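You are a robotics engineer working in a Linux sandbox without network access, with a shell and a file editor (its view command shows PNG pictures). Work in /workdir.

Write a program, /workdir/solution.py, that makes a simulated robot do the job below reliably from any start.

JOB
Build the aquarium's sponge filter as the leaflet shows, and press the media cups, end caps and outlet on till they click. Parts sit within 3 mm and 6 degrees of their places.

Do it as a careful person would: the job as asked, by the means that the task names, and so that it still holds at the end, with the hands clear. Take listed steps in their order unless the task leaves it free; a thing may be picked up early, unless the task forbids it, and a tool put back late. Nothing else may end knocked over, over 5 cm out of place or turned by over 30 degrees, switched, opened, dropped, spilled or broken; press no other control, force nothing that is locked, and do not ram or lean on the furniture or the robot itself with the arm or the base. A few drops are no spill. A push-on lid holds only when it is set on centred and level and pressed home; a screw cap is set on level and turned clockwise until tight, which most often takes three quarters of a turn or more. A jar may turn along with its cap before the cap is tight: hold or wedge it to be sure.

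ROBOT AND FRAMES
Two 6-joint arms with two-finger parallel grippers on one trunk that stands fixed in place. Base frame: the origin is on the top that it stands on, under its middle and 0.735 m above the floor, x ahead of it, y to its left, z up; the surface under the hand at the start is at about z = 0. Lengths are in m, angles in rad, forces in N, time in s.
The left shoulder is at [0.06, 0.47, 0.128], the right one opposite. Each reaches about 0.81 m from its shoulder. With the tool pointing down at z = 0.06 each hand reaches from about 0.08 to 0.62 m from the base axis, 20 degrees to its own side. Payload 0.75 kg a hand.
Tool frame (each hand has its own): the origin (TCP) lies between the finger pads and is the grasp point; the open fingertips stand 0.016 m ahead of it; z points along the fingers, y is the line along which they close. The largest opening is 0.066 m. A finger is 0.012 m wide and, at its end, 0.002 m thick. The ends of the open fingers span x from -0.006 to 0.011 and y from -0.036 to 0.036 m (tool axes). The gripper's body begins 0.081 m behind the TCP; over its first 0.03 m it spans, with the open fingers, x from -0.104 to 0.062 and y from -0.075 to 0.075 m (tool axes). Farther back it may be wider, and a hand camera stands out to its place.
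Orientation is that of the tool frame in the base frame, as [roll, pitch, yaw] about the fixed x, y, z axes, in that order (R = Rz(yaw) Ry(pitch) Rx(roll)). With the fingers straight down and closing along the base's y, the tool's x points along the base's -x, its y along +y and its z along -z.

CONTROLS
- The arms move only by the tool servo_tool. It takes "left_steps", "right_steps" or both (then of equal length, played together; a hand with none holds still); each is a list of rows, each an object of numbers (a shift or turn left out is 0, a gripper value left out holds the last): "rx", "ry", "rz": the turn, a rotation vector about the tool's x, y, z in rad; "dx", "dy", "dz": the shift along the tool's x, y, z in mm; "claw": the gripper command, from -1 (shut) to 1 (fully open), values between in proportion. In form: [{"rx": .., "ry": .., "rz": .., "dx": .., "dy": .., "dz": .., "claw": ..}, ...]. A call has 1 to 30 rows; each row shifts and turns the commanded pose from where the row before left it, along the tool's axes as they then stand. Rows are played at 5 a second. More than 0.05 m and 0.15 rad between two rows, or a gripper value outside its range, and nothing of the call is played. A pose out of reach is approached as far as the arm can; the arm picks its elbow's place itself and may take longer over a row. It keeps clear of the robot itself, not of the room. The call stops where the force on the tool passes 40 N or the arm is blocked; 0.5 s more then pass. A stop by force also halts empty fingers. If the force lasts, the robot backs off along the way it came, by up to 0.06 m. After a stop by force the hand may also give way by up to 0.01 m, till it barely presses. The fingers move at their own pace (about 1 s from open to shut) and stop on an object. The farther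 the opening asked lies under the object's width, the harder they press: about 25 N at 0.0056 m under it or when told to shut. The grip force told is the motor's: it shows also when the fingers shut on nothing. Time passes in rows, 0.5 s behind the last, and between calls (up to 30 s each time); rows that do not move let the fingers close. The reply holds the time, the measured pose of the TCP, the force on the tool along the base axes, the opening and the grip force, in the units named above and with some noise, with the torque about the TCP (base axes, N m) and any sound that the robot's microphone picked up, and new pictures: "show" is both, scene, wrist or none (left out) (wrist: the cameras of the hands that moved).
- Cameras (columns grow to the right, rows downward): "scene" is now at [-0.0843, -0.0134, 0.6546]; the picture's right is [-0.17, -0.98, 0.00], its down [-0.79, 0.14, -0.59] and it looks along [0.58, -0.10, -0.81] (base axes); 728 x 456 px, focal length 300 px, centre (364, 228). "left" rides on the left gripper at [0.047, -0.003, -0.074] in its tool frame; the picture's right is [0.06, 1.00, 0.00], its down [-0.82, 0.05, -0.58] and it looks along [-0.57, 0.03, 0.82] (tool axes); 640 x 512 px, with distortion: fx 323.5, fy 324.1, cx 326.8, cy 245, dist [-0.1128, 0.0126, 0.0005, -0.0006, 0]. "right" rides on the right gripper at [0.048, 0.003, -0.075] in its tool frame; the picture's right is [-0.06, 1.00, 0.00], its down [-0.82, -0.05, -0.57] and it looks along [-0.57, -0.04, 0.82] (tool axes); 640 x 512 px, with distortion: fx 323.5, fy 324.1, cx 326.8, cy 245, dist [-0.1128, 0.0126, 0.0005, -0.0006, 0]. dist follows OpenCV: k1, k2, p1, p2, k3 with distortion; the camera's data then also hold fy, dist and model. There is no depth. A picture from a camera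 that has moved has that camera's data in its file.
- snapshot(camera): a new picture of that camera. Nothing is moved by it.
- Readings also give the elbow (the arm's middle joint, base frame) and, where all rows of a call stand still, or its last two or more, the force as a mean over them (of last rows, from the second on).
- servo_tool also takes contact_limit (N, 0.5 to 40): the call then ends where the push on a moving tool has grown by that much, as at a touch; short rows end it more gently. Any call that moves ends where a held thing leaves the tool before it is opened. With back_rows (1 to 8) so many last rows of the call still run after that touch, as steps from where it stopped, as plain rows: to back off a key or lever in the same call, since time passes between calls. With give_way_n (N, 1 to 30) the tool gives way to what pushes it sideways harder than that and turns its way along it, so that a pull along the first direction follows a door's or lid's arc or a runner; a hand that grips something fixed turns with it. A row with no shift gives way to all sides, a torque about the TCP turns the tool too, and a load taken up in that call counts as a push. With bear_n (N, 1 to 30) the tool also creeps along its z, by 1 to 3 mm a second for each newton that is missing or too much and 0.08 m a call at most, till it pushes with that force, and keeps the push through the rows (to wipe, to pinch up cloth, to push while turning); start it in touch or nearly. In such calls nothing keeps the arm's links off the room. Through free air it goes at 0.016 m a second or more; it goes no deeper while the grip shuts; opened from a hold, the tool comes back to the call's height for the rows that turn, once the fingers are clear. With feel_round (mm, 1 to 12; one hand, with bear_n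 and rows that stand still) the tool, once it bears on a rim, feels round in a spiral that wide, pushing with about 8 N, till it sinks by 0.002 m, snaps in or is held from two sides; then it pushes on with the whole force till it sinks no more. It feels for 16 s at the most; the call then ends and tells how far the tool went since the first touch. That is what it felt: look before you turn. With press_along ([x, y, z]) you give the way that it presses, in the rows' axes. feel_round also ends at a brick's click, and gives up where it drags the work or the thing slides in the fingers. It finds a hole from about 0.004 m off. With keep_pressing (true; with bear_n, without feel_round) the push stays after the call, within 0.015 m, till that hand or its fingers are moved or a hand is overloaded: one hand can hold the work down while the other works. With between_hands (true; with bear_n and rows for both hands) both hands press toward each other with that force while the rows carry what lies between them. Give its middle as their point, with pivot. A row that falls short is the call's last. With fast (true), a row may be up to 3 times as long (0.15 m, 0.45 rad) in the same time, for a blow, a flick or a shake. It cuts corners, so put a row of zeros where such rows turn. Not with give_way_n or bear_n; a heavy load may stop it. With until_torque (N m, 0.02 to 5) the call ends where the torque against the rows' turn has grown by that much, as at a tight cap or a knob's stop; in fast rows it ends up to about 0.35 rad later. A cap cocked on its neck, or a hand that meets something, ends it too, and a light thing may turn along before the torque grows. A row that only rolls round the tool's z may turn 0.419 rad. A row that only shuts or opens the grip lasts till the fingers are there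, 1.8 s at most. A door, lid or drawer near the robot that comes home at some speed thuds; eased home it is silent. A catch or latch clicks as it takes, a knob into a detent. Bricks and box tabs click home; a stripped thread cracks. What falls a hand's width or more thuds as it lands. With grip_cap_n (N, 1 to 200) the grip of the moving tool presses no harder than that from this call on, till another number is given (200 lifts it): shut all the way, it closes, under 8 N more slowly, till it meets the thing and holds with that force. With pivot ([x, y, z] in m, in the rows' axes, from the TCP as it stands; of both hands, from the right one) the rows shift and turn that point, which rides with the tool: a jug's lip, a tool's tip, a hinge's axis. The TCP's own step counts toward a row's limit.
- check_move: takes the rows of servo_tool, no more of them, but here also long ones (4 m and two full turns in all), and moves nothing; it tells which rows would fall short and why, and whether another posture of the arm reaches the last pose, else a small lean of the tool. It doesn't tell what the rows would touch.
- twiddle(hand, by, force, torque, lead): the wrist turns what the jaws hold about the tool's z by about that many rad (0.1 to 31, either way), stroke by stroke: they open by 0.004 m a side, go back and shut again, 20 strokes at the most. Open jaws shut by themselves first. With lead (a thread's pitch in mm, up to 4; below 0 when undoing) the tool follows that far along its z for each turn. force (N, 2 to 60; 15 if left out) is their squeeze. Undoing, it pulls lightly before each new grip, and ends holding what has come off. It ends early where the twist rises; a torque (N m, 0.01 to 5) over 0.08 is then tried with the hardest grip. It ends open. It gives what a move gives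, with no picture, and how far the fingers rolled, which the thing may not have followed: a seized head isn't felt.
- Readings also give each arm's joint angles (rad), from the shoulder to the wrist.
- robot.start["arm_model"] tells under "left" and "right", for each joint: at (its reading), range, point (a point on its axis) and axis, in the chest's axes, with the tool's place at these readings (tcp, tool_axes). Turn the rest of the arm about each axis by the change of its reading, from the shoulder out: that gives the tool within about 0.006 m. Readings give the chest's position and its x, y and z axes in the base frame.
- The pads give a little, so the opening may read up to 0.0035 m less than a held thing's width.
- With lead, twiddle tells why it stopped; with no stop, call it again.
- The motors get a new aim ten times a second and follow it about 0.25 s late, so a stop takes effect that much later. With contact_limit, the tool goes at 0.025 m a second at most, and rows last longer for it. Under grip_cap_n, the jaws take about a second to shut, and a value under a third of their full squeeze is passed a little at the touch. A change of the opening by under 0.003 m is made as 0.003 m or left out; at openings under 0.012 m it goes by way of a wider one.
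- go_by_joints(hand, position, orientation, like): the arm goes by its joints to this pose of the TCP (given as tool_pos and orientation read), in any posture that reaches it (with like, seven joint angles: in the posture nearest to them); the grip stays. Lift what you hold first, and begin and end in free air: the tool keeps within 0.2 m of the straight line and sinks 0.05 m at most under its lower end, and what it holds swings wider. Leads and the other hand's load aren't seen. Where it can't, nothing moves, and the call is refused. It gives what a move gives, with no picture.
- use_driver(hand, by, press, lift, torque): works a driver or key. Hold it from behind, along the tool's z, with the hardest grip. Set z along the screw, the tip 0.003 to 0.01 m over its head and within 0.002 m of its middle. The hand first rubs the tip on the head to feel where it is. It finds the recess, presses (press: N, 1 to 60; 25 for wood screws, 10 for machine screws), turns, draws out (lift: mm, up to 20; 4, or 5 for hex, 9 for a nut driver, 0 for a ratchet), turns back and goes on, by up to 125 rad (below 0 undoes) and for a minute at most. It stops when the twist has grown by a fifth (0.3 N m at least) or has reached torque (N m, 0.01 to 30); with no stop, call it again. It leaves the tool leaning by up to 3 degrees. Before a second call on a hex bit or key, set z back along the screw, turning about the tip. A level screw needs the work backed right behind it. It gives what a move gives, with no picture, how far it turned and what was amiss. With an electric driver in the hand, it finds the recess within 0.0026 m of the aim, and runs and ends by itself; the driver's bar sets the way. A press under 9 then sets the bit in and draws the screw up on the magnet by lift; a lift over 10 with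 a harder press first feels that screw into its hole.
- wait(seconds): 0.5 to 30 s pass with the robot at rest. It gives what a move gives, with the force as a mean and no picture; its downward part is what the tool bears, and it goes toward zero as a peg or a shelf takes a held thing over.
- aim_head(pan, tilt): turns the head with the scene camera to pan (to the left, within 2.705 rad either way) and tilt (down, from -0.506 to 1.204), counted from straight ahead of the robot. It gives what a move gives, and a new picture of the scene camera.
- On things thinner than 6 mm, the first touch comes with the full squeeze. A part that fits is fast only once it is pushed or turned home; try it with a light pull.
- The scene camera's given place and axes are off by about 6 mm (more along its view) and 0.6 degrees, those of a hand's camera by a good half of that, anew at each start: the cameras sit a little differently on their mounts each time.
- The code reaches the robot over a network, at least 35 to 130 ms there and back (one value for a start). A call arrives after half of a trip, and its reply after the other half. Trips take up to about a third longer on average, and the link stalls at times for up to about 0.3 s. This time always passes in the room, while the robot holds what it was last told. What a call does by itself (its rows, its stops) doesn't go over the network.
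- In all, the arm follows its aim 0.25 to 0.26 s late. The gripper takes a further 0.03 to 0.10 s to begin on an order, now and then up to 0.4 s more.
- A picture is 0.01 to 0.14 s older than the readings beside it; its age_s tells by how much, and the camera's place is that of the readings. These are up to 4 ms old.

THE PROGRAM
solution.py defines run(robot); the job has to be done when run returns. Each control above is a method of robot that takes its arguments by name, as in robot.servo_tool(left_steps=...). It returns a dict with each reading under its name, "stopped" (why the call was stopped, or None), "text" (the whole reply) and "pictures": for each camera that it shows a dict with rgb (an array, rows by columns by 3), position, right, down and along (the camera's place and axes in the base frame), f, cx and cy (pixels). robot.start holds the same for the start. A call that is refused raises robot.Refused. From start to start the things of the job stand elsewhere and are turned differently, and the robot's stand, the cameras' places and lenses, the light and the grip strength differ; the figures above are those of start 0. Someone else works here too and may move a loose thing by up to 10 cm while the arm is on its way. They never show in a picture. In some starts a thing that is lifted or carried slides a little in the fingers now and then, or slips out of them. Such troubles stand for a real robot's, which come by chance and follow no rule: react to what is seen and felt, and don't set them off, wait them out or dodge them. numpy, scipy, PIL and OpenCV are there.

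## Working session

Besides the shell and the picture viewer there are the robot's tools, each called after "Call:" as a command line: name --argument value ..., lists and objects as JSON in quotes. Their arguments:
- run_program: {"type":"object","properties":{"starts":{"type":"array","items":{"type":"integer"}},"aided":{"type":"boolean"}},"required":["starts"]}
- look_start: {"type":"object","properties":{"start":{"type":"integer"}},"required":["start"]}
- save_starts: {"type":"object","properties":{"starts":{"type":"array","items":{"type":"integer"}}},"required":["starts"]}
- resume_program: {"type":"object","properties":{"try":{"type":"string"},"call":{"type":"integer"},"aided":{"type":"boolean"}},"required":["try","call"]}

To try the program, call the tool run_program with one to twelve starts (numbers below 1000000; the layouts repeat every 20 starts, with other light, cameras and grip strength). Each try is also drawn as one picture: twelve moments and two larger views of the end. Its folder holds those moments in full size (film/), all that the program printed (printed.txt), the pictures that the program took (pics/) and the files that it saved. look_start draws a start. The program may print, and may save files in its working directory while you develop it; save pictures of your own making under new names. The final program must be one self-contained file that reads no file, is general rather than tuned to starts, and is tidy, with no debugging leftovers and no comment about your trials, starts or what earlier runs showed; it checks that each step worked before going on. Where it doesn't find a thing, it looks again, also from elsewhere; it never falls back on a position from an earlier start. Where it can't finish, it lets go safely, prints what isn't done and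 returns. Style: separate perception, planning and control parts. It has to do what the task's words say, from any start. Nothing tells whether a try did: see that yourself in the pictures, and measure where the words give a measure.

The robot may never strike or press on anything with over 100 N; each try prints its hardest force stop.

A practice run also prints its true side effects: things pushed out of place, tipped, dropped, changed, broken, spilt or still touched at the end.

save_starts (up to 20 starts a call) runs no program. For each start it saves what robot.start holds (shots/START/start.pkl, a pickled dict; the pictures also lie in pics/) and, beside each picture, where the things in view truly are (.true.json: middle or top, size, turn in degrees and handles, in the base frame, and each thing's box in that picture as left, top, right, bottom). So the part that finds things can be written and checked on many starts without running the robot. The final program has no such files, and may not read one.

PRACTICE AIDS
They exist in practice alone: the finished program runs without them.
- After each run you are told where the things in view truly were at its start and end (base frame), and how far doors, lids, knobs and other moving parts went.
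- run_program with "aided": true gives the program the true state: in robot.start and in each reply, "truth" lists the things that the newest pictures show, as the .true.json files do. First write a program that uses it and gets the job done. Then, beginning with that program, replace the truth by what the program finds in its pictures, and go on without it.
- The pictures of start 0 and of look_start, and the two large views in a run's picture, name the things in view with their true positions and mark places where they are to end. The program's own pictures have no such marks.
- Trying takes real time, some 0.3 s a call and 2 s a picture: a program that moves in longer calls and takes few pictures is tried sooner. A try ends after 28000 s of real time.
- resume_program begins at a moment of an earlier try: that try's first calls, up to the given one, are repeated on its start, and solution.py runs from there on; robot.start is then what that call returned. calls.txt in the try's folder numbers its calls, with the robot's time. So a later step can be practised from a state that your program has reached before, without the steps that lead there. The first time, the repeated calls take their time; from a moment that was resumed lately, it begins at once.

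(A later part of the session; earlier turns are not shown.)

```bash
cd /workdir/dev; cat pa_job.py
```

```text
# ======================================================================
# Control, part 2: the job, step by step.
# ======================================================================

class Job:
    """Fetches one part after another, puts it on, and sees that it sits."""

    MOST_MOVES = 45
    STRIDE = 30 * MM
    PUSHES = (4, 9, 14, 18, 22)

    def __init__(self, robot):
        self.robot, self.world = robot, World(robot.start)
        self.arms = {limb: Arm(robot, self.world, limb) for limb in self.world.limbs.values()}
        self.strategy = Strategy(self.world)
        self.move, self.lost_at, self.presses, self.searches = None, [], Counter(), 0

    def other(self, limb):
        return next(each for each in self.arms if each is not limb)

    def limb_near(self, point):
        return self.world.limbs["left" if point[1] > 0 else "right"]

    # ---- moving

    def way_to(self, limb, tool):
        held = [body for body in self.world.bodies if body.parent is limb.tool]
        load = [(body.kind, body.local) for body in held]
        return route(limb, limb.linkage.solve(tool), self.world.things([limb] + held), load)

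    def travel(self, limb, tool, width=None):
        corners = self.way_to(limb, tool)
        if corners is None:
            raise Stuck("there is no free way for the %s arm" % limb.side)
        self.arms[limb].follow(corners, self.STRIDE, width=width)

    def park(self, limb):
        side = np.sign(limb.chain.shoulder[1])
        tool = pose([0.24, side * 0.36, 0.24]) @ about(Z, -side * 40 * DEG) @ about(Y, 170 * DEG)
        if np.abs(tool - limb.tool.pose).max() > 0.05:
            self.travel(limb, tool, WIDEST)

    def go_watch(self, limb, target, slant, across=np.zeros(3), keep_off=()):
        """Brings a hand's camera to where it sees a point.  Tells whether there is such a place."""
        things = self.world.things([limb])
        for tool in islice(viewpoints(limb, target, slant, things + list(keep_off), things, across), 6):
            if (corners := self.way_to(limb, tool)) is not None:
                self.arms[limb].follow(corners, self.STRIDE)
                return True
        return False

    # ---- looking

    def picture(self, camera):
        return Picture(camera, self.robot.snapshot(camera=camera)["pictures"][camera])

    def survey(self):
        """Calibrates the hands' cameras, and finds everything on the board."""
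        world = self.world
        pictures = {camera: Picture(camera, data) for camera, data in self.robot.start["pictures"].items()}
        for side in world.limbs:
            world.calibrate(pictures[side])
        world.review(pictures["scene"])
        for side in world.limbs:
            world.observe(pictures[side], world.bodies)
        self.overlook()
        for y in (0.12, 0.3, -0.12, -0.3):
            unsure = [body for body in world.loose(*PARTS) if not upright(body.pose) or body.kind.keyed]
            self.look_at(np.array([0.4, y, 0.07]), unsure)

    def overlook(self):
        """Clears the view and looks over the whole table."""
        for limb in self.arms:
            self.park(limb)
        for body in self.world.loose(*PARTS):
            body.loosen(body.slack(0.4))
        self.world.review(self.picture("scene"), margin=0.2 * bool(self.lost_at))

    def look_at(self, point, afresh=(), limb=None, across=np.zeros(3)):
        """Has a close look at a point and at what stands round it."""
        limb = limb or self.limb_near(point)
        self.park(self.other(limb))
        if self.go_watch(limb, point, 28 * DEG, across):
            return self.world.review(self.picture(limb.side), afresh, 0.2 * bool(self.lost_at))
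        return set()

    def search(self):
        """Looks closely where parts were lost, then over the board and beyond it, till nothing is missing."""
        self.searches += 1
        jitter = np.random.default_rng(self.searches).uniform(-0.04, 0.04, 2)
        grid = [(x, side * y) for side in (1, -1) for x, y in ((0.42, 0.06), (0.27, 0.08), (0.27, 0.3), (0.44, 0.3))]
        for spot in self.lost_at[-1:] + list(grid + jitter):
            if self.world.missing():
                self.look_at(np.r_[spot, 0.06])

    def sight(self, limbs, body):
        """Measures a held part, and the work beneath it, with some hands' cameras."""
        seen, work = set(), self.world.work()
        for limb in limbs:
            matches = self.world.observe(self.picture(limb.side), work + [body])
            seen |= {each for each, match in matches.items() if match.good}
        if body not in seen:
            raise Stuck("the %s is not seen in the hand" % body.kind.name)
        return seen.intersection(work)

    # ---- handling

    def take(self, move):
        """Grips a part where it is."""
        body, carry = move.body, move.carry
        limb, arm, planned = carry.limb, self.arms[carry.limb], body.pose
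        grasp = inverse(planned) @ carry.take
        self.travel(limb, backed_off(carry.take, STAND_OFF), opening_for(carry.width))
        for distance, within in ((0.4 * STAND_OFF, 2 * MM), (0, 1.5 * MM)):
            afresh = [body] if distance and not upright(planned) else []
            seen = self.world.review(self.picture(limb.side), afresh)
            shift = twist_between(carry.take, body.pose @ grasp)
            if body not in seen or np.linalg.norm(shift[:3]) > 8 * MM or np.linalg.norm(shift[3:]) > 12 * DEG:
                raise Stuck("the %s is not where it was" % body.kind.name)
            arm.settle(backed_off(body.pose @ grasp, distance), PAD, within)
        if not arm.grip(carry.width, body.kind.soft):
            arm.open(opening_for(carry.width))
            raise Stuck("the %s was missed" % body.kind.name)
        body.attach(limb.tool)
        body.step = None

    def lift(self, move):
        limb, body = move.carry.limb, move.body
        self.arms[limb].glide(shifted(limb.tool.pose, 30 * MM * Z))
        body.loosen(body.slack(1.5))
        self.sight([limb], body)

    def bring(self, move, base, seat, depth):
        """Carries the held part over a place."""
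        fitting = Fitting(move.carry.limb, move.body, base, seat)
        fitting.planned = move.carry.put
        fitting.plan(move.carry.width, self.world.things([move.body], limbs=False), depth + HOVER)
        self.travel(fitting.limb, fitting.tool(depth + HOVER))
        move.body.loosen(move.body.slack(1.2))
        return fitting

    def let_go(self, move, parent):
        limb = move.carry.limb
        arm = self.arms[limb]
        arm.relax()
        move.body.attach(parent)
        arm.open(opening_for(move.carry.width))
        move.body.loosen(spread(1.5, 2))
        arm.glide(backed_off(limb.tool.pose, STAND_OFF))

    def set_down(self, move):
        """Sets the held part down on a free spot of the board."""
        board = self.world.of_kind(BOARD)[0]
        fitting = self.bring(move, board, inverse(board.pose) @ move.spot, 0)
        arm = self.arms[fitting.limb]
        self.world.observe(self.picture(fitting.limb.side), self.world.bodies)
        arm.settle(fitting.tool(9 * MM), fitting.tip(), 2.5 * MM)
        arm.glide(fitting.tool(-1.5 * MM), 2.5 * MM, free=False)
        self.let_go(move, self.world.belief)

    def put_on(self, move):
        """Brings the held part to its place and sets it in.  Returns the cameras that see it there."""
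        step, body, limb = move.step, move.body, move.carry.limb
        arm, helper = self.arms[limb], self.other(limb)
        fitting = self.bring(move, self.world.foot, step.seat, step.depth)
        sweep = limb.pieces(fitting.tool(0)) + limb.pieces(backed_off(fitting.tool(0), STAND_OFF))
        mouth, across = transform(self.world.foot.pose @ step.seat, step.depth * Z), np.cross(limb.tool.pose[:3, 1], Z)
        watchers = [limb] + [helper] * self.go_watch(helper, mouth, 60 * DEG, across, sweep)
        for _ in range(5):
            self.line_up(fitting, step, watchers)
            if self.enter(fitting, step):
                return fitting, watchers
            arm.glide(fitting.tool(step.depth + 12 * MM))
            self.loosen_work()
            body.loosen(body.slack(1))
        raise Stuck("the %s does not go on" % body.kind.name)

    def line_up(self, fitting, step, watchers):
        """Brings the part square over the mouth of its place, till looking again changes little."""
        for height in (11 * MM, 6 * MM, 6 * MM, 6 * MM):
            before = fitting.tool(step.depth)
            if not self.sight(watchers, fitting.body):
                raise Stuck("the foot is not where it was")
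            change = twist_between(before, fitting.tool(step.depth))
            self.arms[fitting.limb].settle(fitting.tool(step.depth + height), fitting.tip(), 1.3 * MM)
            if height < 10 * MM and np.linalg.norm(change[:3]) < 3 * MM and np.linalg.norm(change[3:]) < 3 * DEG:
                return
            fitting.body.loosen(fitting.body.slack(0.4))

    def enter(self, fitting, step):
        """Lowers the part past the mouth of its place.  Tells whether it went in."""
        arm = self.arms[fitting.limb]
        arm.glide(fitting.tool(step.depth - 7 * MM), 2.5 * MM, free=False)
        if fitting.height() > step.depth - 3.5 * MM:
            arm.lean(fitting.tool(fitting.height()), fitting.tip(), 4)
        return fitting.height() < step.depth - 3.5 * MM

    def press(self, fitting, step, clicks):
        """Presses harder and harder till the part clicks, if it is one that does, or slides in the jaws."""
        arm = self.arms[fitting.limb]
        if step.kind.soft:
            arm.glide(fitting.tool(3 * MM), 5 * MM, free=False)
            return
        for force in self.PUSHES if step.clicks else self.PUSHES[:2]:
            if arm.clicks == clicks and fitting.height() > -3.5 * MM:
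                arm.lean(fitting.tool(max(fitting.height(), 0)), fitting.tip(), force)

    def loosen_work(self):
        for body in self.world.work():
            body.loosen(body.slack(1.0 if body.kind is FOOT else 0.3))

    def check(self, move, clicked, watchers):
        """Looks whether a part that has just been let go sits on its place."""
        world, step, body = self.world, move.step, move.body
        self.loosen_work()
        body.place(world.foot, step.seat, spread(np.array([0.4, 0.4, 3]), np.array([1.5, 1.5, 4])))
        body.step = step
        seen = [body in world.review(self.picture(limb.side)) for limb in watchers]
        if body not in world.bodies:
            self.lost_at.append(body.pose[:2, 3])
            raise Stuck("the %s has not stayed on" % body.kind.name)
        self.presses[step] += 1
        _, height, tilt, yaw = world.misfit(body, step)
        low = any(seen) and height < 2.5 * MM and tilt < 5 * DEG
        body.home = (clicked if step.clicks else low) and yaw < 3.5 * DEG
        if not body.home and self.presses[step] >= 3 and (low or clicked):
            print("the %s sits on its place, but it is not sure that it is home" % body.kind.name)
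            body.home = True
        if not body.home and not world.engaged(body, step):
            body.attach(world.belief)
            body.step = None

    # ---- the course of the work

    def choose(self):
        """The next move, on a part that has just been seen from close by."""
        world, examined = self.world, []
        if world.missing() and (self.searches < len(self.lost_at) + 1 or self.lacking()):
            self.search()
        for _ in range(6):
            if self.lacking():
                self.search()
            if self.lacking():
                raise Stuck("not found: " + ", ".join(kind.name for kind in world.missing()))
            move = self.strategy.next_move()
            if move.body in examined:
                break
            examined.append(move.body)
            middle, across = transform(move.body.pose, move.body.kind.centre), np.cross(move.body.pose[:3, 2], Z)
            self.look_at(middle, [move.body], move.carry.limb, across)
        if move.carry.limb is None or move.body not in world.bodies:
            raise Stuck("there is no way to take a %s" % move.step.kind.name)
        return move

    def lacking(self):
        """Whether something is missing that is needed for the next step."""
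        missing = self.world.missing()
        return any(missing[kind] for kind in (BOARD, FOOT, self.world.open_steps()[0].kind))

    def advance(self):
        """Makes the next move."""
        move = self.choose()
        limb, placed = move.carry.limb, move.body.step is move.step
        self.park(self.other(limb))
        self.move, clicks = move, self.arms[limb].clicks
        self.take(move)
        if move.spot is not None:
            self.strategy.relays[move.body] += 1
            self.lift(move)
            self.set_down(move)
        else:
            if placed:
                fitting, watchers = Fitting(limb, move.body, self.world.foot, move.step.seat), [limb]
            else:
                self.lift(move)
                fitting, watchers = self.put_on(move)
            self.press(fitting, move.step, clicks)
            self.let_go(move, self.world.foot)
            self.move = None
            self.check(move, self.arms[limb].clicks > clicks, watchers)
        self.move = None

    def recover(self):
        """After a mishap: frees the hand and takes it out of the way."""
        move, body, limb = self.move, self.move.body, self.move.carry.limb
        arm = self.arms[limb]
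        arm.least_width, held = 0.0, body.parent is limb.tool and arm.holds()
        self.strategy.shunned.append(limb.tool.pose if body.parent is limb.tool else move.carry.take)
        if held:
            clear = self.world.foot.pose @ move.step.seat @ pose((move.step.depth + HOVER) * Z)
            arm.glide(shifted(limb.tool.pose, np.clip(clear[2, 3] - body.pose[2, 3], 10 * MM, 0.1) * Z))
            self.park(self.other(limb))
            self.set_down(self.strategy.aside(move))
        else:
            if body.parent is limb.tool:
                self.world.bodies.remove(body)
                self.lost_at.append(body.pose[:2, 3])
            arm.open(opening_for(move.carry.width))
            arm.glide(backed_off(limb.tool.pose, STAND_OFF))
        self.move = None

    def inspect(self):
        """Looks at the finished filter from both sides; a part that has come off opens its step again."""
        middle = transform(self.world.foot.pose, 0.12 * Z)
        for limb in self.arms:
            if self.go_watch(limb, middle, 60 * DEG, Y):
                self.world.review(self.picture(limb.side))
            self.park(limb)

    def run(self):
        self.survey()
        for _ in range(self.MOST_MOVES):
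            try:
                if self.move:
                    self.recover()
                self.overlook()
                if self.world.open_steps():
                    self.advance()
                else:
                    self.inspect()
                    if not self.world.open_steps():
                        return
            except Stuck as trouble:
                print(trouble)


def run(robot):
    Job(robot).run()
```

```bash
cd /workdir/dev; cat p1_geom.py p2_solid.py p3_parts.py
```

```text
import copy
from collections import Counter, namedtuple
from dataclasses import dataclass
from functools import cache
from itertools import islice, product

import cv2
import numpy as np
from scipy import ndimage
from scipy.linalg import block_diag
from scipy.spatial import ConvexHull
from scipy.spatial.transform import Rotation

MM = 1e-3
DEG = np.pi / 180
X, Y, Z = np.eye(3)


# ======================================================================
# Geometry.  Poses are 4 x 4 matrices; a twist is (shift, turn).
# ======================================================================

def unit(v):
    return v / np.maximum(np.linalg.norm(v, axis=-1, keepdims=True), 1e-12)


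def skew(v):
    return np.array([[0, -v[2], v[1]], [v[2], 0, -v[0]], [-v[1], v[0], 0]])


def turn(vector):
    """Rotation matrix of a rotation vector."""
    return cv2.Rodrigues(np.asarray(vector, float))[0]


def turn_vector(rotation):
    return Rotation.from_matrix(rotation).as_rotvec()


def turn_between(a, b):
    """The shortest rotation that takes direction a to direction b."""
    axis = np.cross(a, b)
    return turn(unit(axis) * np.arctan2(np.linalg.norm(axis), a @ b))


def pose(position=(0, 0, 0), rotation=np.eye(3)):
    result = np.eye(4)
    result[:3, :3], result[:3, 3] = rotation, position
    return result


def inverse(frame):
    return pose(-frame[:3, :3].T @ frame[:3, 3], frame[:3, :3].T)


def transform(frame, points):
    """Points (n x 3) carried by one frame, or by each of a stack of frames."""
    moved = np.asarray(points) @ np.swapaxes(frame[..., :3, :3], -1, -2)
    return moved + (frame[:3, 3] if frame.ndim == 2 else frame[..., None, :3, 3])


def shifted(frame, shift):
    result = frame.copy()
    result[..., :3, 3] += shift
    return result


def about(axis, angle):
    """A pose, or a stack of them, turned about a unit axis through the origin."""
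    angle, cross = np.asarray(angle)[..., None, None], np.pad(skew(axis), (0, 1))
    return np.eye(4) + np.sin(angle) * cross + (1 - np.cos(angle)) * cross @ cross


def nudged(frame, twist):
    """The frame shifted, and turned about its own origin, in its parent's axes."""
    return pose(frame[:3, 3] + twist[:3], turn(twist[3:]) @ frame[:3, :3])


def twist_between(start, end):
    """The twist for which nudged(start, twist) is end."""
    return np.r_[end[:3, 3] - start[:3, 3], turn_vector(end[:3, :3] @ start[:3, :3].T)]


def lever(offset):
    """Maps a twist about one point to the twist about a point this far from it."""
    result = np.eye(6)
    result[:3, 3:] = -skew(offset)
    return result


def both(rotation):
    """The rotation applied to both halves of a twist."""
    return np.kron(np.eye(2), rotation)


def spread(shift, angle):
    """Covariance of a twist from standard deviations in mm and degrees."""
    return np.diag(np.r_[np.ones(3) * shift * MM, np.ones(3) * angle * DEG] ** 2)


def tilt_of(frame):
    return np.arccos(np.clip(frame[2, 2], -1, 1))


def upright(frame):
    return tilt_of(frame) < 8 * DEG


# ======================================================================
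# Models: every thing is a few convex solids of known size and colour.
# ======================================================================

# Paints as (brightness, greenness, blueness), counted from the board's: see shade().
LOOKS = {
    "room": (0.15, -0.15, 0.05), "unsure": (-0.6, -0.05, 0.1), "board": (0, 0, 0),
    "wood": (-0.05, -0.43, -0.25), "bore": (-0.9, -0.41, -0.2), "finger": (-1.25, -0.1, 0.05),
    "black": (-1.08, -0.06, 0.14), "slate": (-0.7, -0.06, 0.18), "media": (-0.25, -0.09, 0),
    "green": (-0.6, 1.1, -0.32), "deep green": (-1.6, 1.0, -0.2), "clear green": (-0.18, 0.37, -0.16),
    "blue": (-0.52, 0.6, 0.7), "deep blue": (-1.35, 0.44, 0.69),
}
PAINTS, SHADES = list(LOOKS), np.array(list(LOOKS.values()), np.float32)
FAR = 30 * MM


class Solid:
    """A convex solid, with the planes of its faces and the edges between them."""

    def __init__(self, points, paint, top=None):
        points = np.asarray(points, float)
        hull = ConvexHull(points)
        planes, face = np.unique(hull.equations.round(6) + 0.0, axis=0, return_inverse=True)
        face = face.ravel()
        self.normals, self.offsets = planes[:, :3], -planes[:, 3]
        self.paint = np.where(self.normals[:, 2] > 0.99, PAINTS.index(top or paint), PAINTS.index(paint))
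        edges = [(*np.delete(hull.simplices[i], k), face[i], face[j])
                 for i, row in enumerate(hull.neighbors) for k, j in enumerate(row)
                 if i < j and face[i] != face[j]]
        edges = np.array(edges)
        self.ends, self.sides = points[edges[:, :2]], edges[:, 2:]
        self.triangles, self.faces = points[hull.simplices], face
        self.centre = (points.min(0) + points.max(0)) / 2
        self.radius = np.linalg.norm(points - self.centre, axis=1).max()

    def moved(self, frame):
        """A copy of the solid, carried to another place; the frame may also squash it."""
        other = copy.copy(self)
        other.ends, other.triangles, other.centre = (
            transform(frame, p) for p in (self.ends, self.triangles, self.centre))
        other.normals = unit(self.normals @ np.linalg.inv(frame[:3, :3]))
        other.offsets = (transform(frame, self.normals * self.offsets[:, None]) * other.normals).sum(1)
        return other

    def skin(self, spacing):
        """Points spread over the surface, with the corners among them."""
        n = int(2 * self.radius / spacing) + 2
        shares = np.array([(i, j, n - i - j) for i in range(n + 1) for j in range(n + 1 - i)]) / n
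        corners = np.unique(self.triangles.reshape(-1, 3), axis=0)
        points = np.vstack([corners, (shares @ self.triangles).reshape(-1, 3)])
        chosen = np.unique(np.floor(points / spacing), axis=0, return_index=True)[1]
        return points[np.union1d(chosen, np.arange(8))]

    def gap(self, points):
        """Distance of points from the solid (below zero inside it), up to FAR."""
        result = np.full(points.shape[:-1], FAR)
        near = ((points - self.centre) ** 2).sum(-1) < (self.radius + FAR) ** 2
        result[near] = (points[near] @ self.normals.T - self.offsets).max(1).clip(None, FAR)
        return result

    def outline(self, eye):
        """The edges that show from the eye: the contour, and where two paints meet."""
        facing = (self.normals @ eye > self.offsets)[self.sides]
        paints = self.paint[self.sides]
        contour = facing[:, 0] != facing[:, 1]
        return self.ends[contour | (facing.all(1) & (paints[:, 0] != paints[:, 1]))]

    def cast(self, eye, rays):
        """For unit rays from the eye: which of them hit, how far off, and on what paint."""
        to_centre = self.centre - eye
        near = np.flatnonzero(to_centre @ to_centre - (rays @ to_centre) ** 2 < self.radius ** 2)
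        slope = rays[near] @ self.normals.T
        with np.errstate(divide="ignore", invalid="ignore"):
            reach = (self.offsets - self.normals @ eye) / slope
        entry = np.where(slope < 0, reach, -np.inf)
        face, depth = entry.argmax(1), entry.max(1, initial=-np.inf)
        hit = (depth > 0) & (depth < np.where(slope >= 0, reach, np.inf).min(1, initial=np.inf))
        return near[hit], depth[hit], self.paint[face[hit]]


def lathe(rings, paint, top=None, sides=40):
    """A solid of revolution from (radius, height) pairs in mm."""
    angles = np.arange(sides) * 2 * np.pi / sides
    points = [(r * np.cos(a), r * np.sin(a), z) for r, z in rings for a in angles]
    return Solid(np.array(points) * MM, paint, top)


def disc(radius, height, paint):
    """The look of a hole in a flat face."""
    return lathe([(radius, height - 0.05), (radius, height + 0.05)], paint)


def box(low, high, paint, top=None, rounding=0.0):
    """A box between two corners in mm, with its edges rounded."""
    corners = np.array([(x, y, z) for x in (-1, 1) for y in (-1, 1) for z in (-1, 1)])
    middle, half = np.add(low, high) / 2, np.subtract(high, low) / 2 - rounding
    fan = unit(np.array([(i, j, 3 - i - j) for i in range(4) for j in range(4 - i)], float))
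    points = middle + corners[:, None] * (half + rounding * fan)
    return Solid(points.reshape(-1, 3) * MM, paint, top)


class Shape:
    """Solids in a common frame, and points on them for checks of clearance."""

    def __init__(self, solids, spacing=8):
        self.solids = solids
        self.points = np.vstack([solid.skin(spacing * MM) for solid in solids])
        self.centre = (self.points.min(0) + self.points.max(0)) / 2
        self.reach = np.linalg.norm(self.points - self.centre, axis=1).max()


Grip = namedtuple("Grip", "frames width cost")
ALL_ROUND = about(Z, np.arange(0, 360, 15) * DEG)


def grip_at(height, width, cost=0.0, turns=ALL_ROUND, aside=0.0):
    """A place to take a part (mm).  The jaws close along the y axis of any of the turns."""
    return Grip(pose(np.array([aside, 0, height]) * MM) @ turns, width * MM, cost)


class Kind(Shape):
    """A sort of thing.  Its frame is in the middle of its underside, z along its axis.

    `lying` lists how else it can be set down than upright, and `fallen` how else it may be found,
    both as (tilt, roll about its axis) in degrees.
    A keyed thing is one that does not look the same from all round; a soft one squashes in a grip.
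    """

    def __init__(self, name, count, paint, solids, grips=(), lying=(), fallen=(), keyed=False, soft=False, spacing=8):
        super().__init__(solids, spacing)
        self.name, self.count, self.paint = name, count, PAINTS.index(paint)
        self.grips, self.keyed, self.soft, self.steady = grips, keyed, soft, 1 + len(lying)
        turns = [about(Y, tilt * DEG) @ about(Z, roll * DEG) for tilt, roll in ((0, 0), *lying, *fallen)]
        self.rests = [self._set_down(frame) for frame in turns]
        self.samples = self._sample_surface(int(100 + 1200 * self.reach))

    def _sample_surface(self, count):
        """Points spread evenly over the outer surface, with their normals and paints."""
        corners = np.vstack([solid.triangles for solid in self.solids])
        areas = np.linalg.norm(np.cross(corners[:, 1] - corners[:, 0], corners[:, 2] - corners[:, 0]), axis=1)
        random = np.random.default_rng(0)
        chosen = np.searchsorted(np.cumsum(areas), (np.arange(count) + 0.5) / count * areas.sum())
        points = np.einsum("nk,nkj->nj", random.dirichlet(np.ones(3), count), corners[chosen])
        normals = np.vstack([solid.normals[solid.faces] for solid in self.solids])[chosen]
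        paints = np.concatenate([solid.paint[solid.faces] for solid in self.solids])[chosen]
        outer = np.min([solid.gap(points + 0.5 * MM * normals) for solid in self.solids], 0) > 0
        return points[outer], normals[outer], paints[outer]

    def _set_down(self, frame):
        """The turned part standing on z = 0, with its middle over the origin."""
        middle, lowest = transform(frame, self.centre), transform(frame, self.points)[:, 2].min()
        return shifted(frame, -np.r_[middle[:2], lowest])


BOARD_TOP = 9 * MM
FOOT_TOP = 24.2 * MM
STUD_PITCH = 64.2
SPOUT = pose((0, 0, 22.6 * MM), turn(-Y * np.pi / 2))

FOOT = Kind("foot", 1, "slate", [box((-34.9, -100, 0), (34.9, 100, 24.2), "slate", rounding=5)] + [
    solid.moved(pose((0, y * MM, 0))) for y in (-STUD_PITCH, 0, STUD_PITCH)
    for solid in (lathe([(7.9, 24.2), (7.9, 33.1), (6.6, 34.4)], "green"), disc(4.9, 34.4, "slate"))
], keyed=True)
CUP = Kind("media cup", 2, "slate", [
    lathe([(25, 0), (25, 10)], "slate"), lathe([(24.4, 10), (24.4, 18)], "unsure"),
    lathe([(24.4, 18), (24.4, 34)], "media"), lathe([(25, 34), (25, 46)], "slate"), disc(8.3, 46, "unsure"),
], [grip_at(36, 50), grip_at(26, 50, 1)], [(90, 0)])
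TUBE = Kind("lift tube", 1, "clear green", [
    lathe([(13.3, 0), (13.3, 16.4), (9.7, 20)], "black"),
    lathe([(8.7, 20), (8.7, 159), (7.7, 160)], "clear green"),
], [grip_at(80, 17.4), grip_at(60, 17.4, 0.5), grip_at(100, 17.4, 1), grip_at(125, 17.4, 3)], [(91.8, 0)])
STRAINER = Kind("strainer", 2, "green", [
    lathe([(6.6, 0), (7.6, 1), (7.6, 11.5)], "green"), lathe([(13.9, 11.5), (13.9, 15.2)], "green"),
    lathe([(7.9, 15.2), (7.9, 85.2), (6.8, 86.3)], "green"),
], [grip_at(45, 15.8), grip_at(60, 15.8, 0.5), grip_at(74, 15.8, 1.5)], [(94.8, 0)], [(68, 0)])
SPONGE = Kind("sponge", 2, "blue", [
    lathe([(25.7, 0), (25.7, 60.2)], "blue"), disc(8.3, 60.2, "deep blue"), disc(8.3, 0, "deep blue"),
], [grip_at(42, 51.4), grip_at(30, 51.4, 0.5)], [(90, 0)], soft=True)
CAP = Kind("end cap", 2, "black", [lathe([(13.85, 0), (13.85, 16.3), (12.2, 18)], "black")],
           [grip_at(11, 27.7)], [(90, 0)])
OUTLET = Kind("outlet", 1, "green", [
    lathe([(13.5, 0), (13.5, 31.1), (9.6, 35)], "green"), disc(9.1, 0, "deep green"),
    lathe([(8.25, 0), (8.25, 26.1)], "green").moved(SPOUT), disc(6.7, 26.1, "black").moved(SPOUT),
], [grip_at(22.6, 27, 0, about(Z, [0, np.pi])), grip_at(22.6, 39.6, 0, about(Z, [-np.pi / 2, np.pi / 2]), -6.3),
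    grip_at(17.5, 35, 1, about(X, [-np.pi / 2, np.pi / 2]))],
    [(90, 100), (90, -100)], [(180, 0)], keyed=True)
BLOCK = Kind("block", 2, "wood", [box((-20.1, -20.1, 0), (20.1, 20.1, 13.6), "wood"), disc(9, 13.6, "bore")],
             keyed=True)
BOARD = Kind("board", 1, "board", [box((-162, -439.5, -9), (162, 439.5, 0), "board")], keyed=True, spacing=40)
PARTS = (CUP, TUBE, STRAINER, SPONGE, CAP, OUTLET)
KINDS = (BOARD, BLOCK, FOOT, *PARTS)

TABLE = Shape([box((-150, -700, -20), (800, 700, 0), "wood")], 400)
LEAFLET_ROOM = Shape([Solid(np.array([(x, y, z) for y in (-440, 440) for x, z in (
    (184, -9), (334, 256), (420, 256), (420, -9))]) * MM, "room")], 200)


@dataclass(eq=False)
class Step:
    kind: Kind
    seat: np.ndarray
    depth: float
    clicks: bool


def steps_for(kind, studs, height, depth, clicks):
    """Where parts belong in the foot's frame, and how far they slide on to get there (mm)."""
    return [Step(kind, pose(np.array([0, stud * STUD_PITCH, height]) * MM), depth * MM, clicks)
            for stud in studs]


STEPS = (steps_for(CUP, (1, -1), 24.2, 10.2, True) + steps_for(TUBE, (0,), 24.2, 10.2, False)
         + steps_for(STRAINER, (1, -1), 58.7, 11.5, False) + steps_for(SPONGE, (1, -1), 73.9, 71.1, False)
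         + steps_for(CAP, (1, -1), 134.5, 10.5, True) + steps_for(OUTLET, (0,), 172.2, 12, True))


def finger(side):
    """One finger in the tool's frame with the jaws shut: blade, root and knuckle."""
    tip = [(x, y, 16.6) for x in (-2.4, 7.6) for y in (0, 1.6)]
    waist = [(-21.6, 5.3, -36.6), (-21.6, 20, -36.6), (18.2, 5.3, -36.6), (18.2, 25.1, -36.6)]
    root = [(x, y, -74) for x in (-35, 19.7) for y in (9.1, 29)]
    knuckle = [(16.1 + 10.9 * np.cos(a), y, 10.9 * np.sin(a) - 50)
               for a in np.arange(16) * np.pi / 8 for y in (6.5, 30.5)]
    return Shape([Solid(np.array(corners) * (MM, side * MM, MM), "finger")
                  for corners in (tip + waist, waist + root, knuckle)], 7)


FINGERS = {side: finger(side) for side in (-1, 1)}
WIDEST = 66 * MM
PAD = np.array([2.6, 0, 11]) * MM
PALM = Shape([box(low, high, "unsure") for low, high in (
    ((-28, -76, -112), (28, 76, -77)), ((30, -16, -102), (64, 16, -72)),
    ((-106, -38, -155), (-25, 38, -84)), ((-32, -35, -225), (32, 35, -112)))], 12)
FOREARM = Shape([box((-38, -45, -30), (38, 45, 320), "unsure")], 25)
UPPER_ARM = Shape([box((-85, -60, -40), (45, 60, 330), "unsure")], 40)
```

```bash
cd /workdir/dev; cat p4_edges.py p5_belief.py
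```

```text
# ======================================================================
# Perception, part 1: matching a model's outline to a picture.
# ======================================================================

PIXEL_CENTRE = 0.5
FEWEST_EDGE_POINTS = 10
EDGE_NOISE = 0.6


def shade(rgb):
    """Brightness and two hue measures, whose differences do not depend on the light."""
    r, g, b = np.moveaxis(np.log(np.asarray(rgb, np.float32) + 10), -1, 0)
    return np.stack([(r + g + b) / 3, 1.6 * (g - r), 1.3 * (b - g)], -1)


class Picture:
    """An image with its lens, and the camera's pose as the robot reports it."""

    def __init__(self, camera, data):
        self.camera = camera
        self.rgb = np.asarray(data["rgb"], np.float32)
        self.size = np.array(self.rgb.shape[1::-1])
        self.focal = np.array([data["f"], data.get("fy", data["f"])])
        self.centre = np.array([data["cx"], data["cy"]]) - PIXEL_CENTRE
        self.dist = np.array(data.get("dist", np.zeros(5)), float)
        axes = np.array([data["right"], data["down"], data["along"]], float).T
        self.reported = pose(data["position"], Rotation.from_matrix(axes).as_matrix())
        self.shades = shade(self.rgb)
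        self._gradients = {}

    def _warp(self, xy):
        k1, k2, p1, p2, k3 = self.dist
        x, y = xy[..., 0], xy[..., 1]
        r2 = np.minimum(x * x + y * y, 3.0)
        radial = 1 + r2 * (k1 + r2 * (k2 + r2 * k3))
        return np.stack([x * radial + 2 * p1 * x * y + p2 * (r2 + 2 * x * x),
                         y * radial + 2 * p2 * x * y + p1 * (r2 + 2 * y * y)], -1)

    def project(self, points):
        """Pixels of points in the camera's frame."""
        return self._warp(points[..., :2] / np.maximum(points[..., 2:], 1e-4)) * self.focal + self.centre

    def rays(self, pixels):
        """Unit rays through pixels, in the camera's frame."""
        seen = (pixels - self.centre) / self.focal
        xy = seen.copy()
        for _ in range(10 if self.dist.any() else 0):
            xy += seen - self._warp(xy)
        return unit(np.concatenate([xy, np.ones_like(xy[..., :1])], -1))

    def inside(self, pixels, margin=3):
        return ((pixels > margin) & (pixels < self.size - 1 - margin)).all(-1)

    def frames(self, shape, frame):
        """Whether most of a shape, at a pose in the camera's frame, lies within the picture."""
        points = transform(frame, shape.points)
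        return np.mean(self.inside(self.project(points)) & (points[:, 2] > 0.02)) > 0.65

    def sample(self, pixels):
        pixels = pixels.astype(np.float32)
        return cv2.remap(self.rgb, pixels[..., 0], pixels[..., 1], cv2.INTER_CUBIC,
                         borderMode=cv2.BORDER_REPLICATE).clip(0)

    def gradients(self, blur):
        """Slopes of the shades to the right and downward, scaled to the height of a step."""
        if blur not in self._gradients:
            smooth = cv2.GaussianBlur(self.shades, (0, 0), blur) * (2.5 * np.hypot(blur, 0.8) / 8)
            slopes = np.stack([cv2.Sobel(smooth, -1, 1, 0), cv2.Sobel(smooth, -1, 0, 1)], 2)
            slopes[[0, -1]] = slopes[:, [0, -1]] = 0
            self._gradients[blur] = slopes
        return self._gradients[blur]


def cast(things, rays):
    """First hits of camera rays on things, given as (solids, pose in the camera's frame).

    Returns for each ray the index of the thing (-1 for none), the distance and the paint.
    """
    which, paint = np.full(len(rays), -1), np.zeros(len(rays), int)
    depth = np.full(len(rays), np.inf)
    for index, (solids, frame) in enumerate(things):
        eye, local = inverse(frame)[:3, 3], rays @ frame[:3, :3]
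        for solid in solids:
            hit, distance, colour = solid.cast(eye, local)
            nearer = distance < depth[hit]
            hit = hit[nearer]
            which[hit], depth[hit], paint[hit] = index, distance[nearer], colour[nearer]
    return which, depth, paint


class Outline:
    """Points on the visible edges of one thing, each with the step in colour to expect."""

    def __init__(self, picture, solids, frame, others, spacing=2.0, most=200):
        self.picture = picture
        eye = inverse(frame)[:3, 3]
        ends = np.concatenate([solid.outline(eye) for solid in solids])
        points, along = self._spread(ends, frame, spacing, most)
        seen = transform(frame, points)
        pixels = picture.project(seen)
        tangent = unit(picture.project(seen + 1e-5 * along @ frame[:3, :3].T) - pixels)
        normals = tangent[:, ::-1] * (1, -1)
        probes = pixels[:, None] + normals[:, None] * np.array([-2.0, -0.4, 0.4, 2.0])[:, None]
        hits = cast([(solids, frame)] + others, picture.rays(probes.reshape(-1, 2)))
        which, depth, paint = (h.reshape(-1, 4) for h in hits)
        step = SHADES[paint[:, 2]] - SHADES[paint[:, 1]]
        keep = (((which[:, 1:3] == 0).any(1))
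                & (depth[:, 1:3].max(1) > np.linalg.norm(seen, axis=1) - 1.5 * MM)
                & (paint[:, 0] == paint[:, 1]) & (paint[:, 2] == paint[:, 3])
                & (paint != PAINTS.index("unsure")).all(1) & (np.linalg.norm(step, axis=1) > 0.3))
        self.points, self.pixels, self.normals = points[keep], pixels[keep], normals[keep]
        self.step, self.paints = step[keep], paint[keep, 1:3]

    def _spread(self, ends, frame, spacing, most):
        """Evenly spaced points (and directions) on those parts of the edges that are in view."""
        cuts = np.ceil(np.linalg.norm(ends[:, 1] - ends[:, 0], axis=1) / (6 * MM)).astype(int)
        edge = np.repeat(np.arange(len(ends)), cuts)
        piece = (ends[edge, 1] - ends[edge, 0]) / cuts[edge, None]
        start = ends[edge, 0] + piece * (np.arange(len(edge)) - (np.cumsum(cuts) - cuts)[edge])[:, None]
        a, b = (self.picture.project(transform(frame, p)) for p in (start, start + piece))
        length = np.linalg.norm(b - a, axis=1) * (self.picture.inside(a) & self.picture.inside(b))
        total = np.cumsum(length)
        spacing = max(spacing, total[-1] / (2 * most))
        marks = np.arange(spacing / 2, total[-1], spacing)
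        at = np.searchsorted(total, marks)
        share = 1 - (total[at] - marks) / length[at]
        return start[at] + share[:, None] * piece[at], unit(piece[at])

    def __len__(self):
        return len(self.points)

    def motion(self, frame):
        """How each point moves in the picture (px) for a twist of the thing: n x 2 x 6."""
        seen = transform(frame, self.points)
        moved = self.picture.project(seen[:, None] + 1e-6 * np.eye(3)) - self.picture.project(seen)[:, None]
        shift = moved.transpose(0, 2, 1) / 1e-6
        return np.concatenate([shift, np.cross((seen - frame[:3, 3])[:, None], shift)], 2)

    def _likeness(self, found, step):
        """From 0 to 1: how well steps of shade found in the picture answer the expected ones."""
        size = np.linalg.norm(step, axis=-1)
        along = (found * step).sum(-1) / size
        agree = along / (np.linalg.norm(found, axis=-1) + 0.03)
        return np.tanh(np.clip(along, 0, None) / (0.45 * size)) * np.clip(2 * agree - 0.7, 0, 1)

    def rate(self, moves, chosen, blur):
        """Mean likeness of the chosen points under each of many trial moves (trials x n x 2)."""
        at = np.clip(np.rint(self.pixels[chosen] + moves), 0, self.picture.size - 1).astype(int)
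        slopes = self.picture.gradients(blur)[at[..., 1], at[..., 0]]
        n = self.normals[chosen, :, None].astype(np.float32)
        across = slopes[:, :, 0] * n[:, 0] + slopes[:, :, 1] * n[:, 1]
        askew = slopes[:, :, 0] * n[:, 1] - slopes[:, :, 1] * n[:, 0]
        a2, b2 = (across ** 2).sum(-1), (askew ** 2).sum(-1)
        return (self._likeness(across, self.step[chosen]) * (a2 / (a2 + 2 * b2 + 1e-6))).mean(1)

    def search(self, reach):
        """Likeness of the edges found along each normal, and their exact offsets (px)."""
        offsets = np.arange(-2 * reach - 6, 2 * reach + 7) / 2
        line = self.pixels[:, None] + offsets[:, None] * self.normals[:, None]
        side = self.normals[:, None, ::-1] * (1, -1)
        profile = sum(self.picture.sample(line + s * side) for s in (-1, 0, 1)) / 3
        tones = ndimage.uniform_filter1d(shade(profile), 3, axis=1)
        likeness = self._likeness(np.roll(tones, -3, 1) - np.roll(tones, 3, 1), self.step[:, None])
        rise = np.roll(profile, -3, 1) - np.roll(profile, 3, 1)
        slope = ndimage.gaussian_filter1d(profile, 1.3, axis=1, order=1)
        before, here, after = ((np.roll(slope, s, 1) * rise).sum(2) for s in (1, 0, -1))
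        peak = (here > 0) & (here >= before) & (here > after)
        exact = offsets + peak * 0.25 * (before - after) / np.minimum(before - 2 * here + after, -1e-6)
        return (likeness * peak * self.picture.inside(line, 1))[:, 6:-6], exact[:, 6:-6]


class Match:
    """The pose of a thing in the camera's frame, fitted to the picture's edges.

    It starts from an expected pose and its covariance.  `quality` is the share of the
    outline that was found; `info` and `pull` are the normal equations of the edges alone.
    """

    def __init__(self, picture, solids, frame, covariance, others):
        self.frame, self.quality, self.count, self.good = frame, 0.0, 0, False
        self.info, self.pull, self.surprise = np.zeros((6, 6)), np.zeros(6), 0.0
        covariance = covariance + spread(0.15, 0.15)
        prior = np.linalg.inv(covariance)
        outline = Outline(picture, solids, frame, others)
        if len(outline) < FEWEST_EDGE_POINTS:
            return
        self.frame = nudged(frame, self._rough(outline, frame, np.linalg.cholesky(covariance)))
        for reach, widths in ((5, (3.0, 2.0, 1.4, 1.0)), (3, (1.4, 1.0, 0.7, 0.7))):
            outline = Outline(picture, solids, self.frame, others)
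            if len(outline) < FEWEST_EDGE_POINTS:
                self.quality = 0.0
                return
            self._refine(outline, prior, twist_between(self.frame, frame), reach, widths)
        miss = twist_between(frame, self.frame)
        self.surprise = np.sqrt(miss @ prior @ miss)

    def evidence(self):
        """The pose that the edges alone speak for, and rows that weigh a twist away from it."""
        scale = np.sqrt(np.diag(spread(1, 1)))
        sizes, modes = np.linalg.eigh(self.info * np.outer(scale, scale))
        sizes, modes = sizes[sizes > 0.02], modes[:, sizes > 0.02]
        twist = scale * (modes @ (modes.T @ (scale * self.pull) / sizes))
        return (modes * np.sqrt(sizes)).T / scale, nudged(self.frame, twist)

    @staticmethod
    def _rough(outline, frame, root):
        """The best of many random twists, narrowed down from blurred to sharp edges."""
        random = np.random.default_rng(0)
        chosen = np.unique(np.linspace(0, len(outline) - 1, 70).astype(int))
        motion = (outline.motion(frame)[chosen] @ root).reshape(-1, 6)
        _, sizes, modes = np.linalg.svd(motion / np.sqrt(len(chosen)), full_matrices=False)
        if sizes[0] < 0.7:
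            return np.zeros(6)
        motion = (motion @ modes.T).astype(np.float32)
        blurs = (4, 2, 1) if sizes[0] > 8 else (2, 1) if sizes[0] > 2 else (1,)
        count = int(np.clip(12 * np.prod(1 + 1.2 * sizes / blurs[0]), 200, 5000))
        trials = random.normal(size=(count, 6)) * np.where(sizes > blurs[0] / 3, 1.35, 0)
        for blur in blurs + (1,):
            moves = (trials.astype(np.float32) @ motion.T).reshape(len(trials), -1, 2)
            merit = outline.rate(moves, chosen, blur) - 0.004 * (trials ** 2).sum(1)
            best = trials[np.argsort(-merit)[:20]]
            jitter = random.normal(size=(25, 20, 6)) * np.minimum(0.6 * blur / sizes, 0.6)
            trials = np.vstack([best, (best + jitter).reshape(-1, 6)])
        return root @ modes.T @ best[0]

    def _refine(self, outline, prior, to_expected, reach, widths):
        """Robust least squares on the edges near the outline."""
        likeness, offsets = outline.search(reach)
        slopes = np.einsum("nk,nkj->nj", outline.normals, outline.motion(self.frame))
        twist, rows = np.zeros(6), np.arange(len(outline))
        for width in widths:
            misses = offsets - (slopes @ twist)[:, None]
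            weights = likeness * np.exp(-0.5 * (misses / width) ** 2)
            pick = weights.argmax(1)
            weight, offset = weights[rows, pick], offsets[rows, pick]
            weighted = slopes.T * (weight / EDGE_NOISE ** 2)
            self.info, pull = weighted @ slopes, weighted @ offset
            twist = np.linalg.solve(self.info + prior, pull + prior @ to_expected)
        self.frame, self.pull = nudged(self.frame, twist), pull - self.info @ twist
        self.quality, self.count = np.minimum(weight / 0.5, 1).mean(), len(outline)


# ======================================================================
# Perception, part 2: one Kalman filter for the poses of arms, cameras and things.
# ======================================================================

class Belief:
    """The joint uncertainty of its members.  It also stands for the base frame."""

    pose = np.eye(4)

    def __init__(self):
        self.covariance, self.members = np.zeros((0, 0)), []

    def enrol(self, member, covariance):
        first = len(self.covariance)
        self.covariance = block_diag(self.covariance, covariance)
        self.members.append(member)
        return slice(first, len(self.covariance))

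    def slopes(self):
        return np.zeros((6, len(self.covariance)))

    def restate(self, slot, slopes, noise=0.0):
        """Makes the errors in a slot a linear function of all present errors, plus noise."""
        self.covariance[slot] = slopes @ self.covariance
        self.covariance[:, slot] = self.covariance @ slopes.T
        self.covariance[slot, slot] += noise

    def update(self, measure, noise):
        """Takes in a measurement; measure() gives its slopes and what is still unexplained."""
        total = np.zeros(len(self.covariance))
        for _ in range(3):
            slopes, miss = measure()
            shared = self.covariance @ slopes.T
            gain = np.linalg.solve(slopes @ shared + noise, shared.T).T
            change = gain @ (miss + slopes @ total) - total
            total += change
            for member in self.members:
                member.correct(change[member.slot])
        self.covariance -= gain @ shared.T
        self.covariance = (self.covariance + self.covariance.T) / 2


class Frame:
    """A frame with an uncertain pose in its parent."""

    def __init__(self, belief, parent, local, covariance):
        self.belief, self.parent, self.local = belief, parent, local
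        self.slot = belief.enrol(self, covariance)

    @property
    def pose(self):
        return self.parent.pose @ self.local

    def correct(self, change):
        self.local = nudged(self.local, change)

    def slopes(self):
        """How the pose in the base frame depends on the filter's errors."""
        axes = self.parent.pose[:3, :3]
        result = lever(axes @ self.local[:3, 3]) @ self.parent.slopes()
        result[:, self.slot] += both(axes)
        return result

    def seen_from(self, other):
        """The pose in another frame, and its slopes."""
        own, base = self.pose, other.pose
        slopes = self.slopes() - lever(own[:3, 3] - base[:3, 3]) @ other.slopes()
        return inverse(base) @ own, both(base[:3, :3].T) @ slopes

    def doubt_from(self, other):
        slopes = self.seen_from(other)[1]
        return slopes @ self.belief.covariance @ slopes.T

    def measure(self, other, local, rows, noise):
        """Takes in that the pose in another frame is `local`, as far as `rows` tell it."""
        def explain():
            expected, slopes = self.seen_from(other)
            return rows @ slopes, rows @ twist_between(expected, local)
        self.belief.update(explain, noise)

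    def attach(self, parent):
        """From now on the frame moves with another parent."""
        self.local, slopes = self.seen_from(parent)
        self.belief.restate(self.slot, slopes)
        self.parent = parent

    def place(self, parent, local, covariance):
        """Forgets the old pose for a new one."""
        self.parent, self.local = parent, local
        self.belief.restate(self.slot, self.belief.slopes(), covariance)

    def loosen(self, covariance):
        """Allows for a move of this size, in the parent's axes."""
        self.belief.covariance[self.slot, self.slot] += covariance

    def fade(self, kept, covariance):
        """Lets part of a passing error go, and a new one come."""
        slopes = self.belief.slopes()
        slopes[:, self.slot] = kept * np.eye(6)
        self.belief.restate(self.slot, slopes, (1 - kept ** 2) * covariance)
        self.local = nudged(np.eye(4), kept * twist_between(np.eye(4), self.local))


class Body(Frame):
    """A thing in the room.  Its parent is the base frame if it is loose, a tool if it is held,
    and the foot if it sits on the place of some `step`; `home` tells that it has been pressed home.
    """

    def __init__(self, kind, belief, parent, local, covariance):
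        super().__init__(belief, parent, local, covariance)
        self.kind, self.step, self.home = kind, None, False

    def slack(self, size):
        """Covariance of a move by about so many mm, of the sort that the body's state allows."""
        if isinstance(self.parent, Body):
            return spread(np.array([0.3, 0.3, 1]) * size, 0.6 * size)
        if self.parent is self.belief:
            return resting_doubt(self.kind, self.local, size / 3, False)
        carry = lever(self.local[:3, 3] - PAD)
        return carry @ spread(np.array([1, 0.4, 1]) * size, np.array([1, 2.5, 1]) * size) @ carry.T


def resting_doubt(kind, frame, scale, leaning):
    """Covariance of a guess at a thing's pose, which either rests flat on the ground or may lean."""
    reach, yaw = scale * max(3.0, kind.reach / MM / 30), scale * min(7, 200 * MM / kind.reach)
    height, tilt = (2.0, 5) if leaning else (0.2, 0.15) if upright(frame) else (0.6, 2)
    carry = lever(-frame[:3, :3] @ kind.centre)
    return carry @ spread(np.array([reach, reach, height]), np.array([tilt, tilt, yaw])) @ carry.T


class Chain:
    """The kinematics of an arm: waist, shoulder, elbow, forearm roll, wrist and tool roll."""

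    AXES = (Z, Y, Y, Z, Y, Z)
    LOW = np.array([-150, -60, 24, -150, 14, -167]) * DEG
    HIGH = np.array([150, 75, 155, 150, 119, 167]) * DEG

    def __init__(self, model, chest):
        joints = np.array(model["point"] + [model["tcp"]])[[1, 3, 5, 7]] + chest
        self.shoulder = joints[0]
        self.upper, self.fore, self.hand = np.linalg.norm(np.diff(joints, axis=0), axis=1)

    def frames(self, angles):
        """The frame behind each joint, and that of the tool; for one posture or a stack."""
        frame, result = pose(self.shoulder), []
        for index, length in enumerate((0, 0, self.upper, 0, self.fore, 0)):
            frame = frame @ pose(length * Z) @ about(self.AXES[index], angles[..., index])
            result.append(frame)
        return result + [frame @ pose(self.hand * Z)]

    def tool(self, angles):
        return self.frames(angles)[-1]

    def solve(self, tool):
        """Joint angles, elbow up, for one pose or a stack.  Out of reach the arm stretches."""
        wrist = tool[..., :3, 3] - self.hand * tool[..., :3, 2] - self.shoulder
        x, y, z = np.moveaxis(wrist, -1, 0)
        cosine = (x * x + y * y + z * z - self.upper ** 2 - self.fore ** 2) / (2 * self.upper * self.fore)
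        waist, elbow = np.arctan2(y, x), np.arccos(np.clip(cosine, -1, 1))
        shoulder = (np.arctan2(np.hypot(x, y), z)
                    - np.arctan2(self.fore * np.sin(elbow), self.upper + self.fore * np.cos(elbow)))
        rest = about(Y, -shoulder - elbow) @ about(Z, -waist) @ tool
        return np.stack([waist, shoulder, elbow, np.arctan2(rest[..., 1, 2], rest[..., 0, 2]),
                         np.arccos(np.clip(rest[..., 2, 2], -1, 1)),
                         np.arctan2(rest[..., 2, 1], -rest[..., 2, 0])], -1)

    def room(self, angles):
        """How far the joint nearest to its limit is from it."""
        return np.minimum(angles - self.LOW, self.HIGH - angles).min(-1)

    def jacobian(self, angles):
        *joints, tool = self.frames(angles)
        axes = np.array([frame[:3, :3] @ axis for frame, axis in zip(joints, self.AXES)])
        arms = tool[:3, 3] - np.array([frame[:3, 3] for frame in joints])
        return np.hstack([np.cross(axes, arms), axes]).T

    def weight(self, angles):
        """Rough torque of the arm's weight on each joint, as a share of its largest."""
        _, upper, fore, _, hand, _, _ = self.frames(angles)
        lean = [np.cross(frame[..., :3, 2], -Z) for frame in (upper, fore, hand)]
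        loads = (0.55 * lean[0] + 0.35 * lean[1] + 0.1 * lean[2], 0.8 * lean[1] + 0.2 * lean[2], lean[2])
        result = np.zeros(np.shape(angles))
        for joint, frame, load in zip((1, 2, 4), (upper, fore, hand), loads):
            result[..., joint] = (frame[..., :3, 1] * load).sum(-1)
        return result


class Linkage:
    """Where an arm truly is: offsets and sag of its joints, shifts of its base and tool."""

    PRIOR = np.diag(np.r_[[2 * DEG] * 3, [3 * DEG] * 3, [0.5 * DEG] * 6, [6 * MM] * 3, [1.5 * MM] * 3] ** 2)

    def __init__(self, belief, chain):
        self.belief, self.chain, self.errors = belief, chain, np.zeros(len(self.PRIOR))
        self.slot = belief.enrol(self, self.PRIOR)
        self.set(np.zeros(6))

    def set(self, read):
        """Takes the joint angles as they are read."""
        offsets, sag, base, tool = np.split(self.errors, [6, 12, 15])
        self.read, self.weight = read, self.chain.weight(read)
        self.angles = read + offsets + sag * self.weight
        self.pose = pose(base) @ self.chain.tool(self.angles) @ pose(tool)
        self._slopes = None

    def correct(self, change):
        self.errors += change
        self.set(self.read)

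    def slopes(self):
        if self._slopes is None:
            joints, shift = self.chain.jacobian(self.angles), np.eye(6, 3)
            self._slopes = np.hstack([joints, joints * self.weight, shift, shift @ self.pose[:3, :3]])
        result = self.belief.slopes()
        result[:, self.slot] = self._slopes
        return result

    def solve(self, frame):
        """The true joint angles for a pose, or a stack of them."""
        return self.chain.solve(pose(-self.errors[12:15]) @ frame @ pose(-self.errors[15:]))

    def frames(self, angles):
        """The true frames of upper arm, forearm and tool at true joint angles."""
        _, upper, _, fore, _, _, tool = (pose(self.errors[12:15]) @ f for f in self.chain.frames(angles))
        return upper, fore, tool @ pose(self.errors[15:])

    def as_read(self, angles):
        """What the joints would read at these true angles."""
        rough = angles - self.errors[:6]
        return rough - self.errors[6:12] * self.chain.weight(rough)
```

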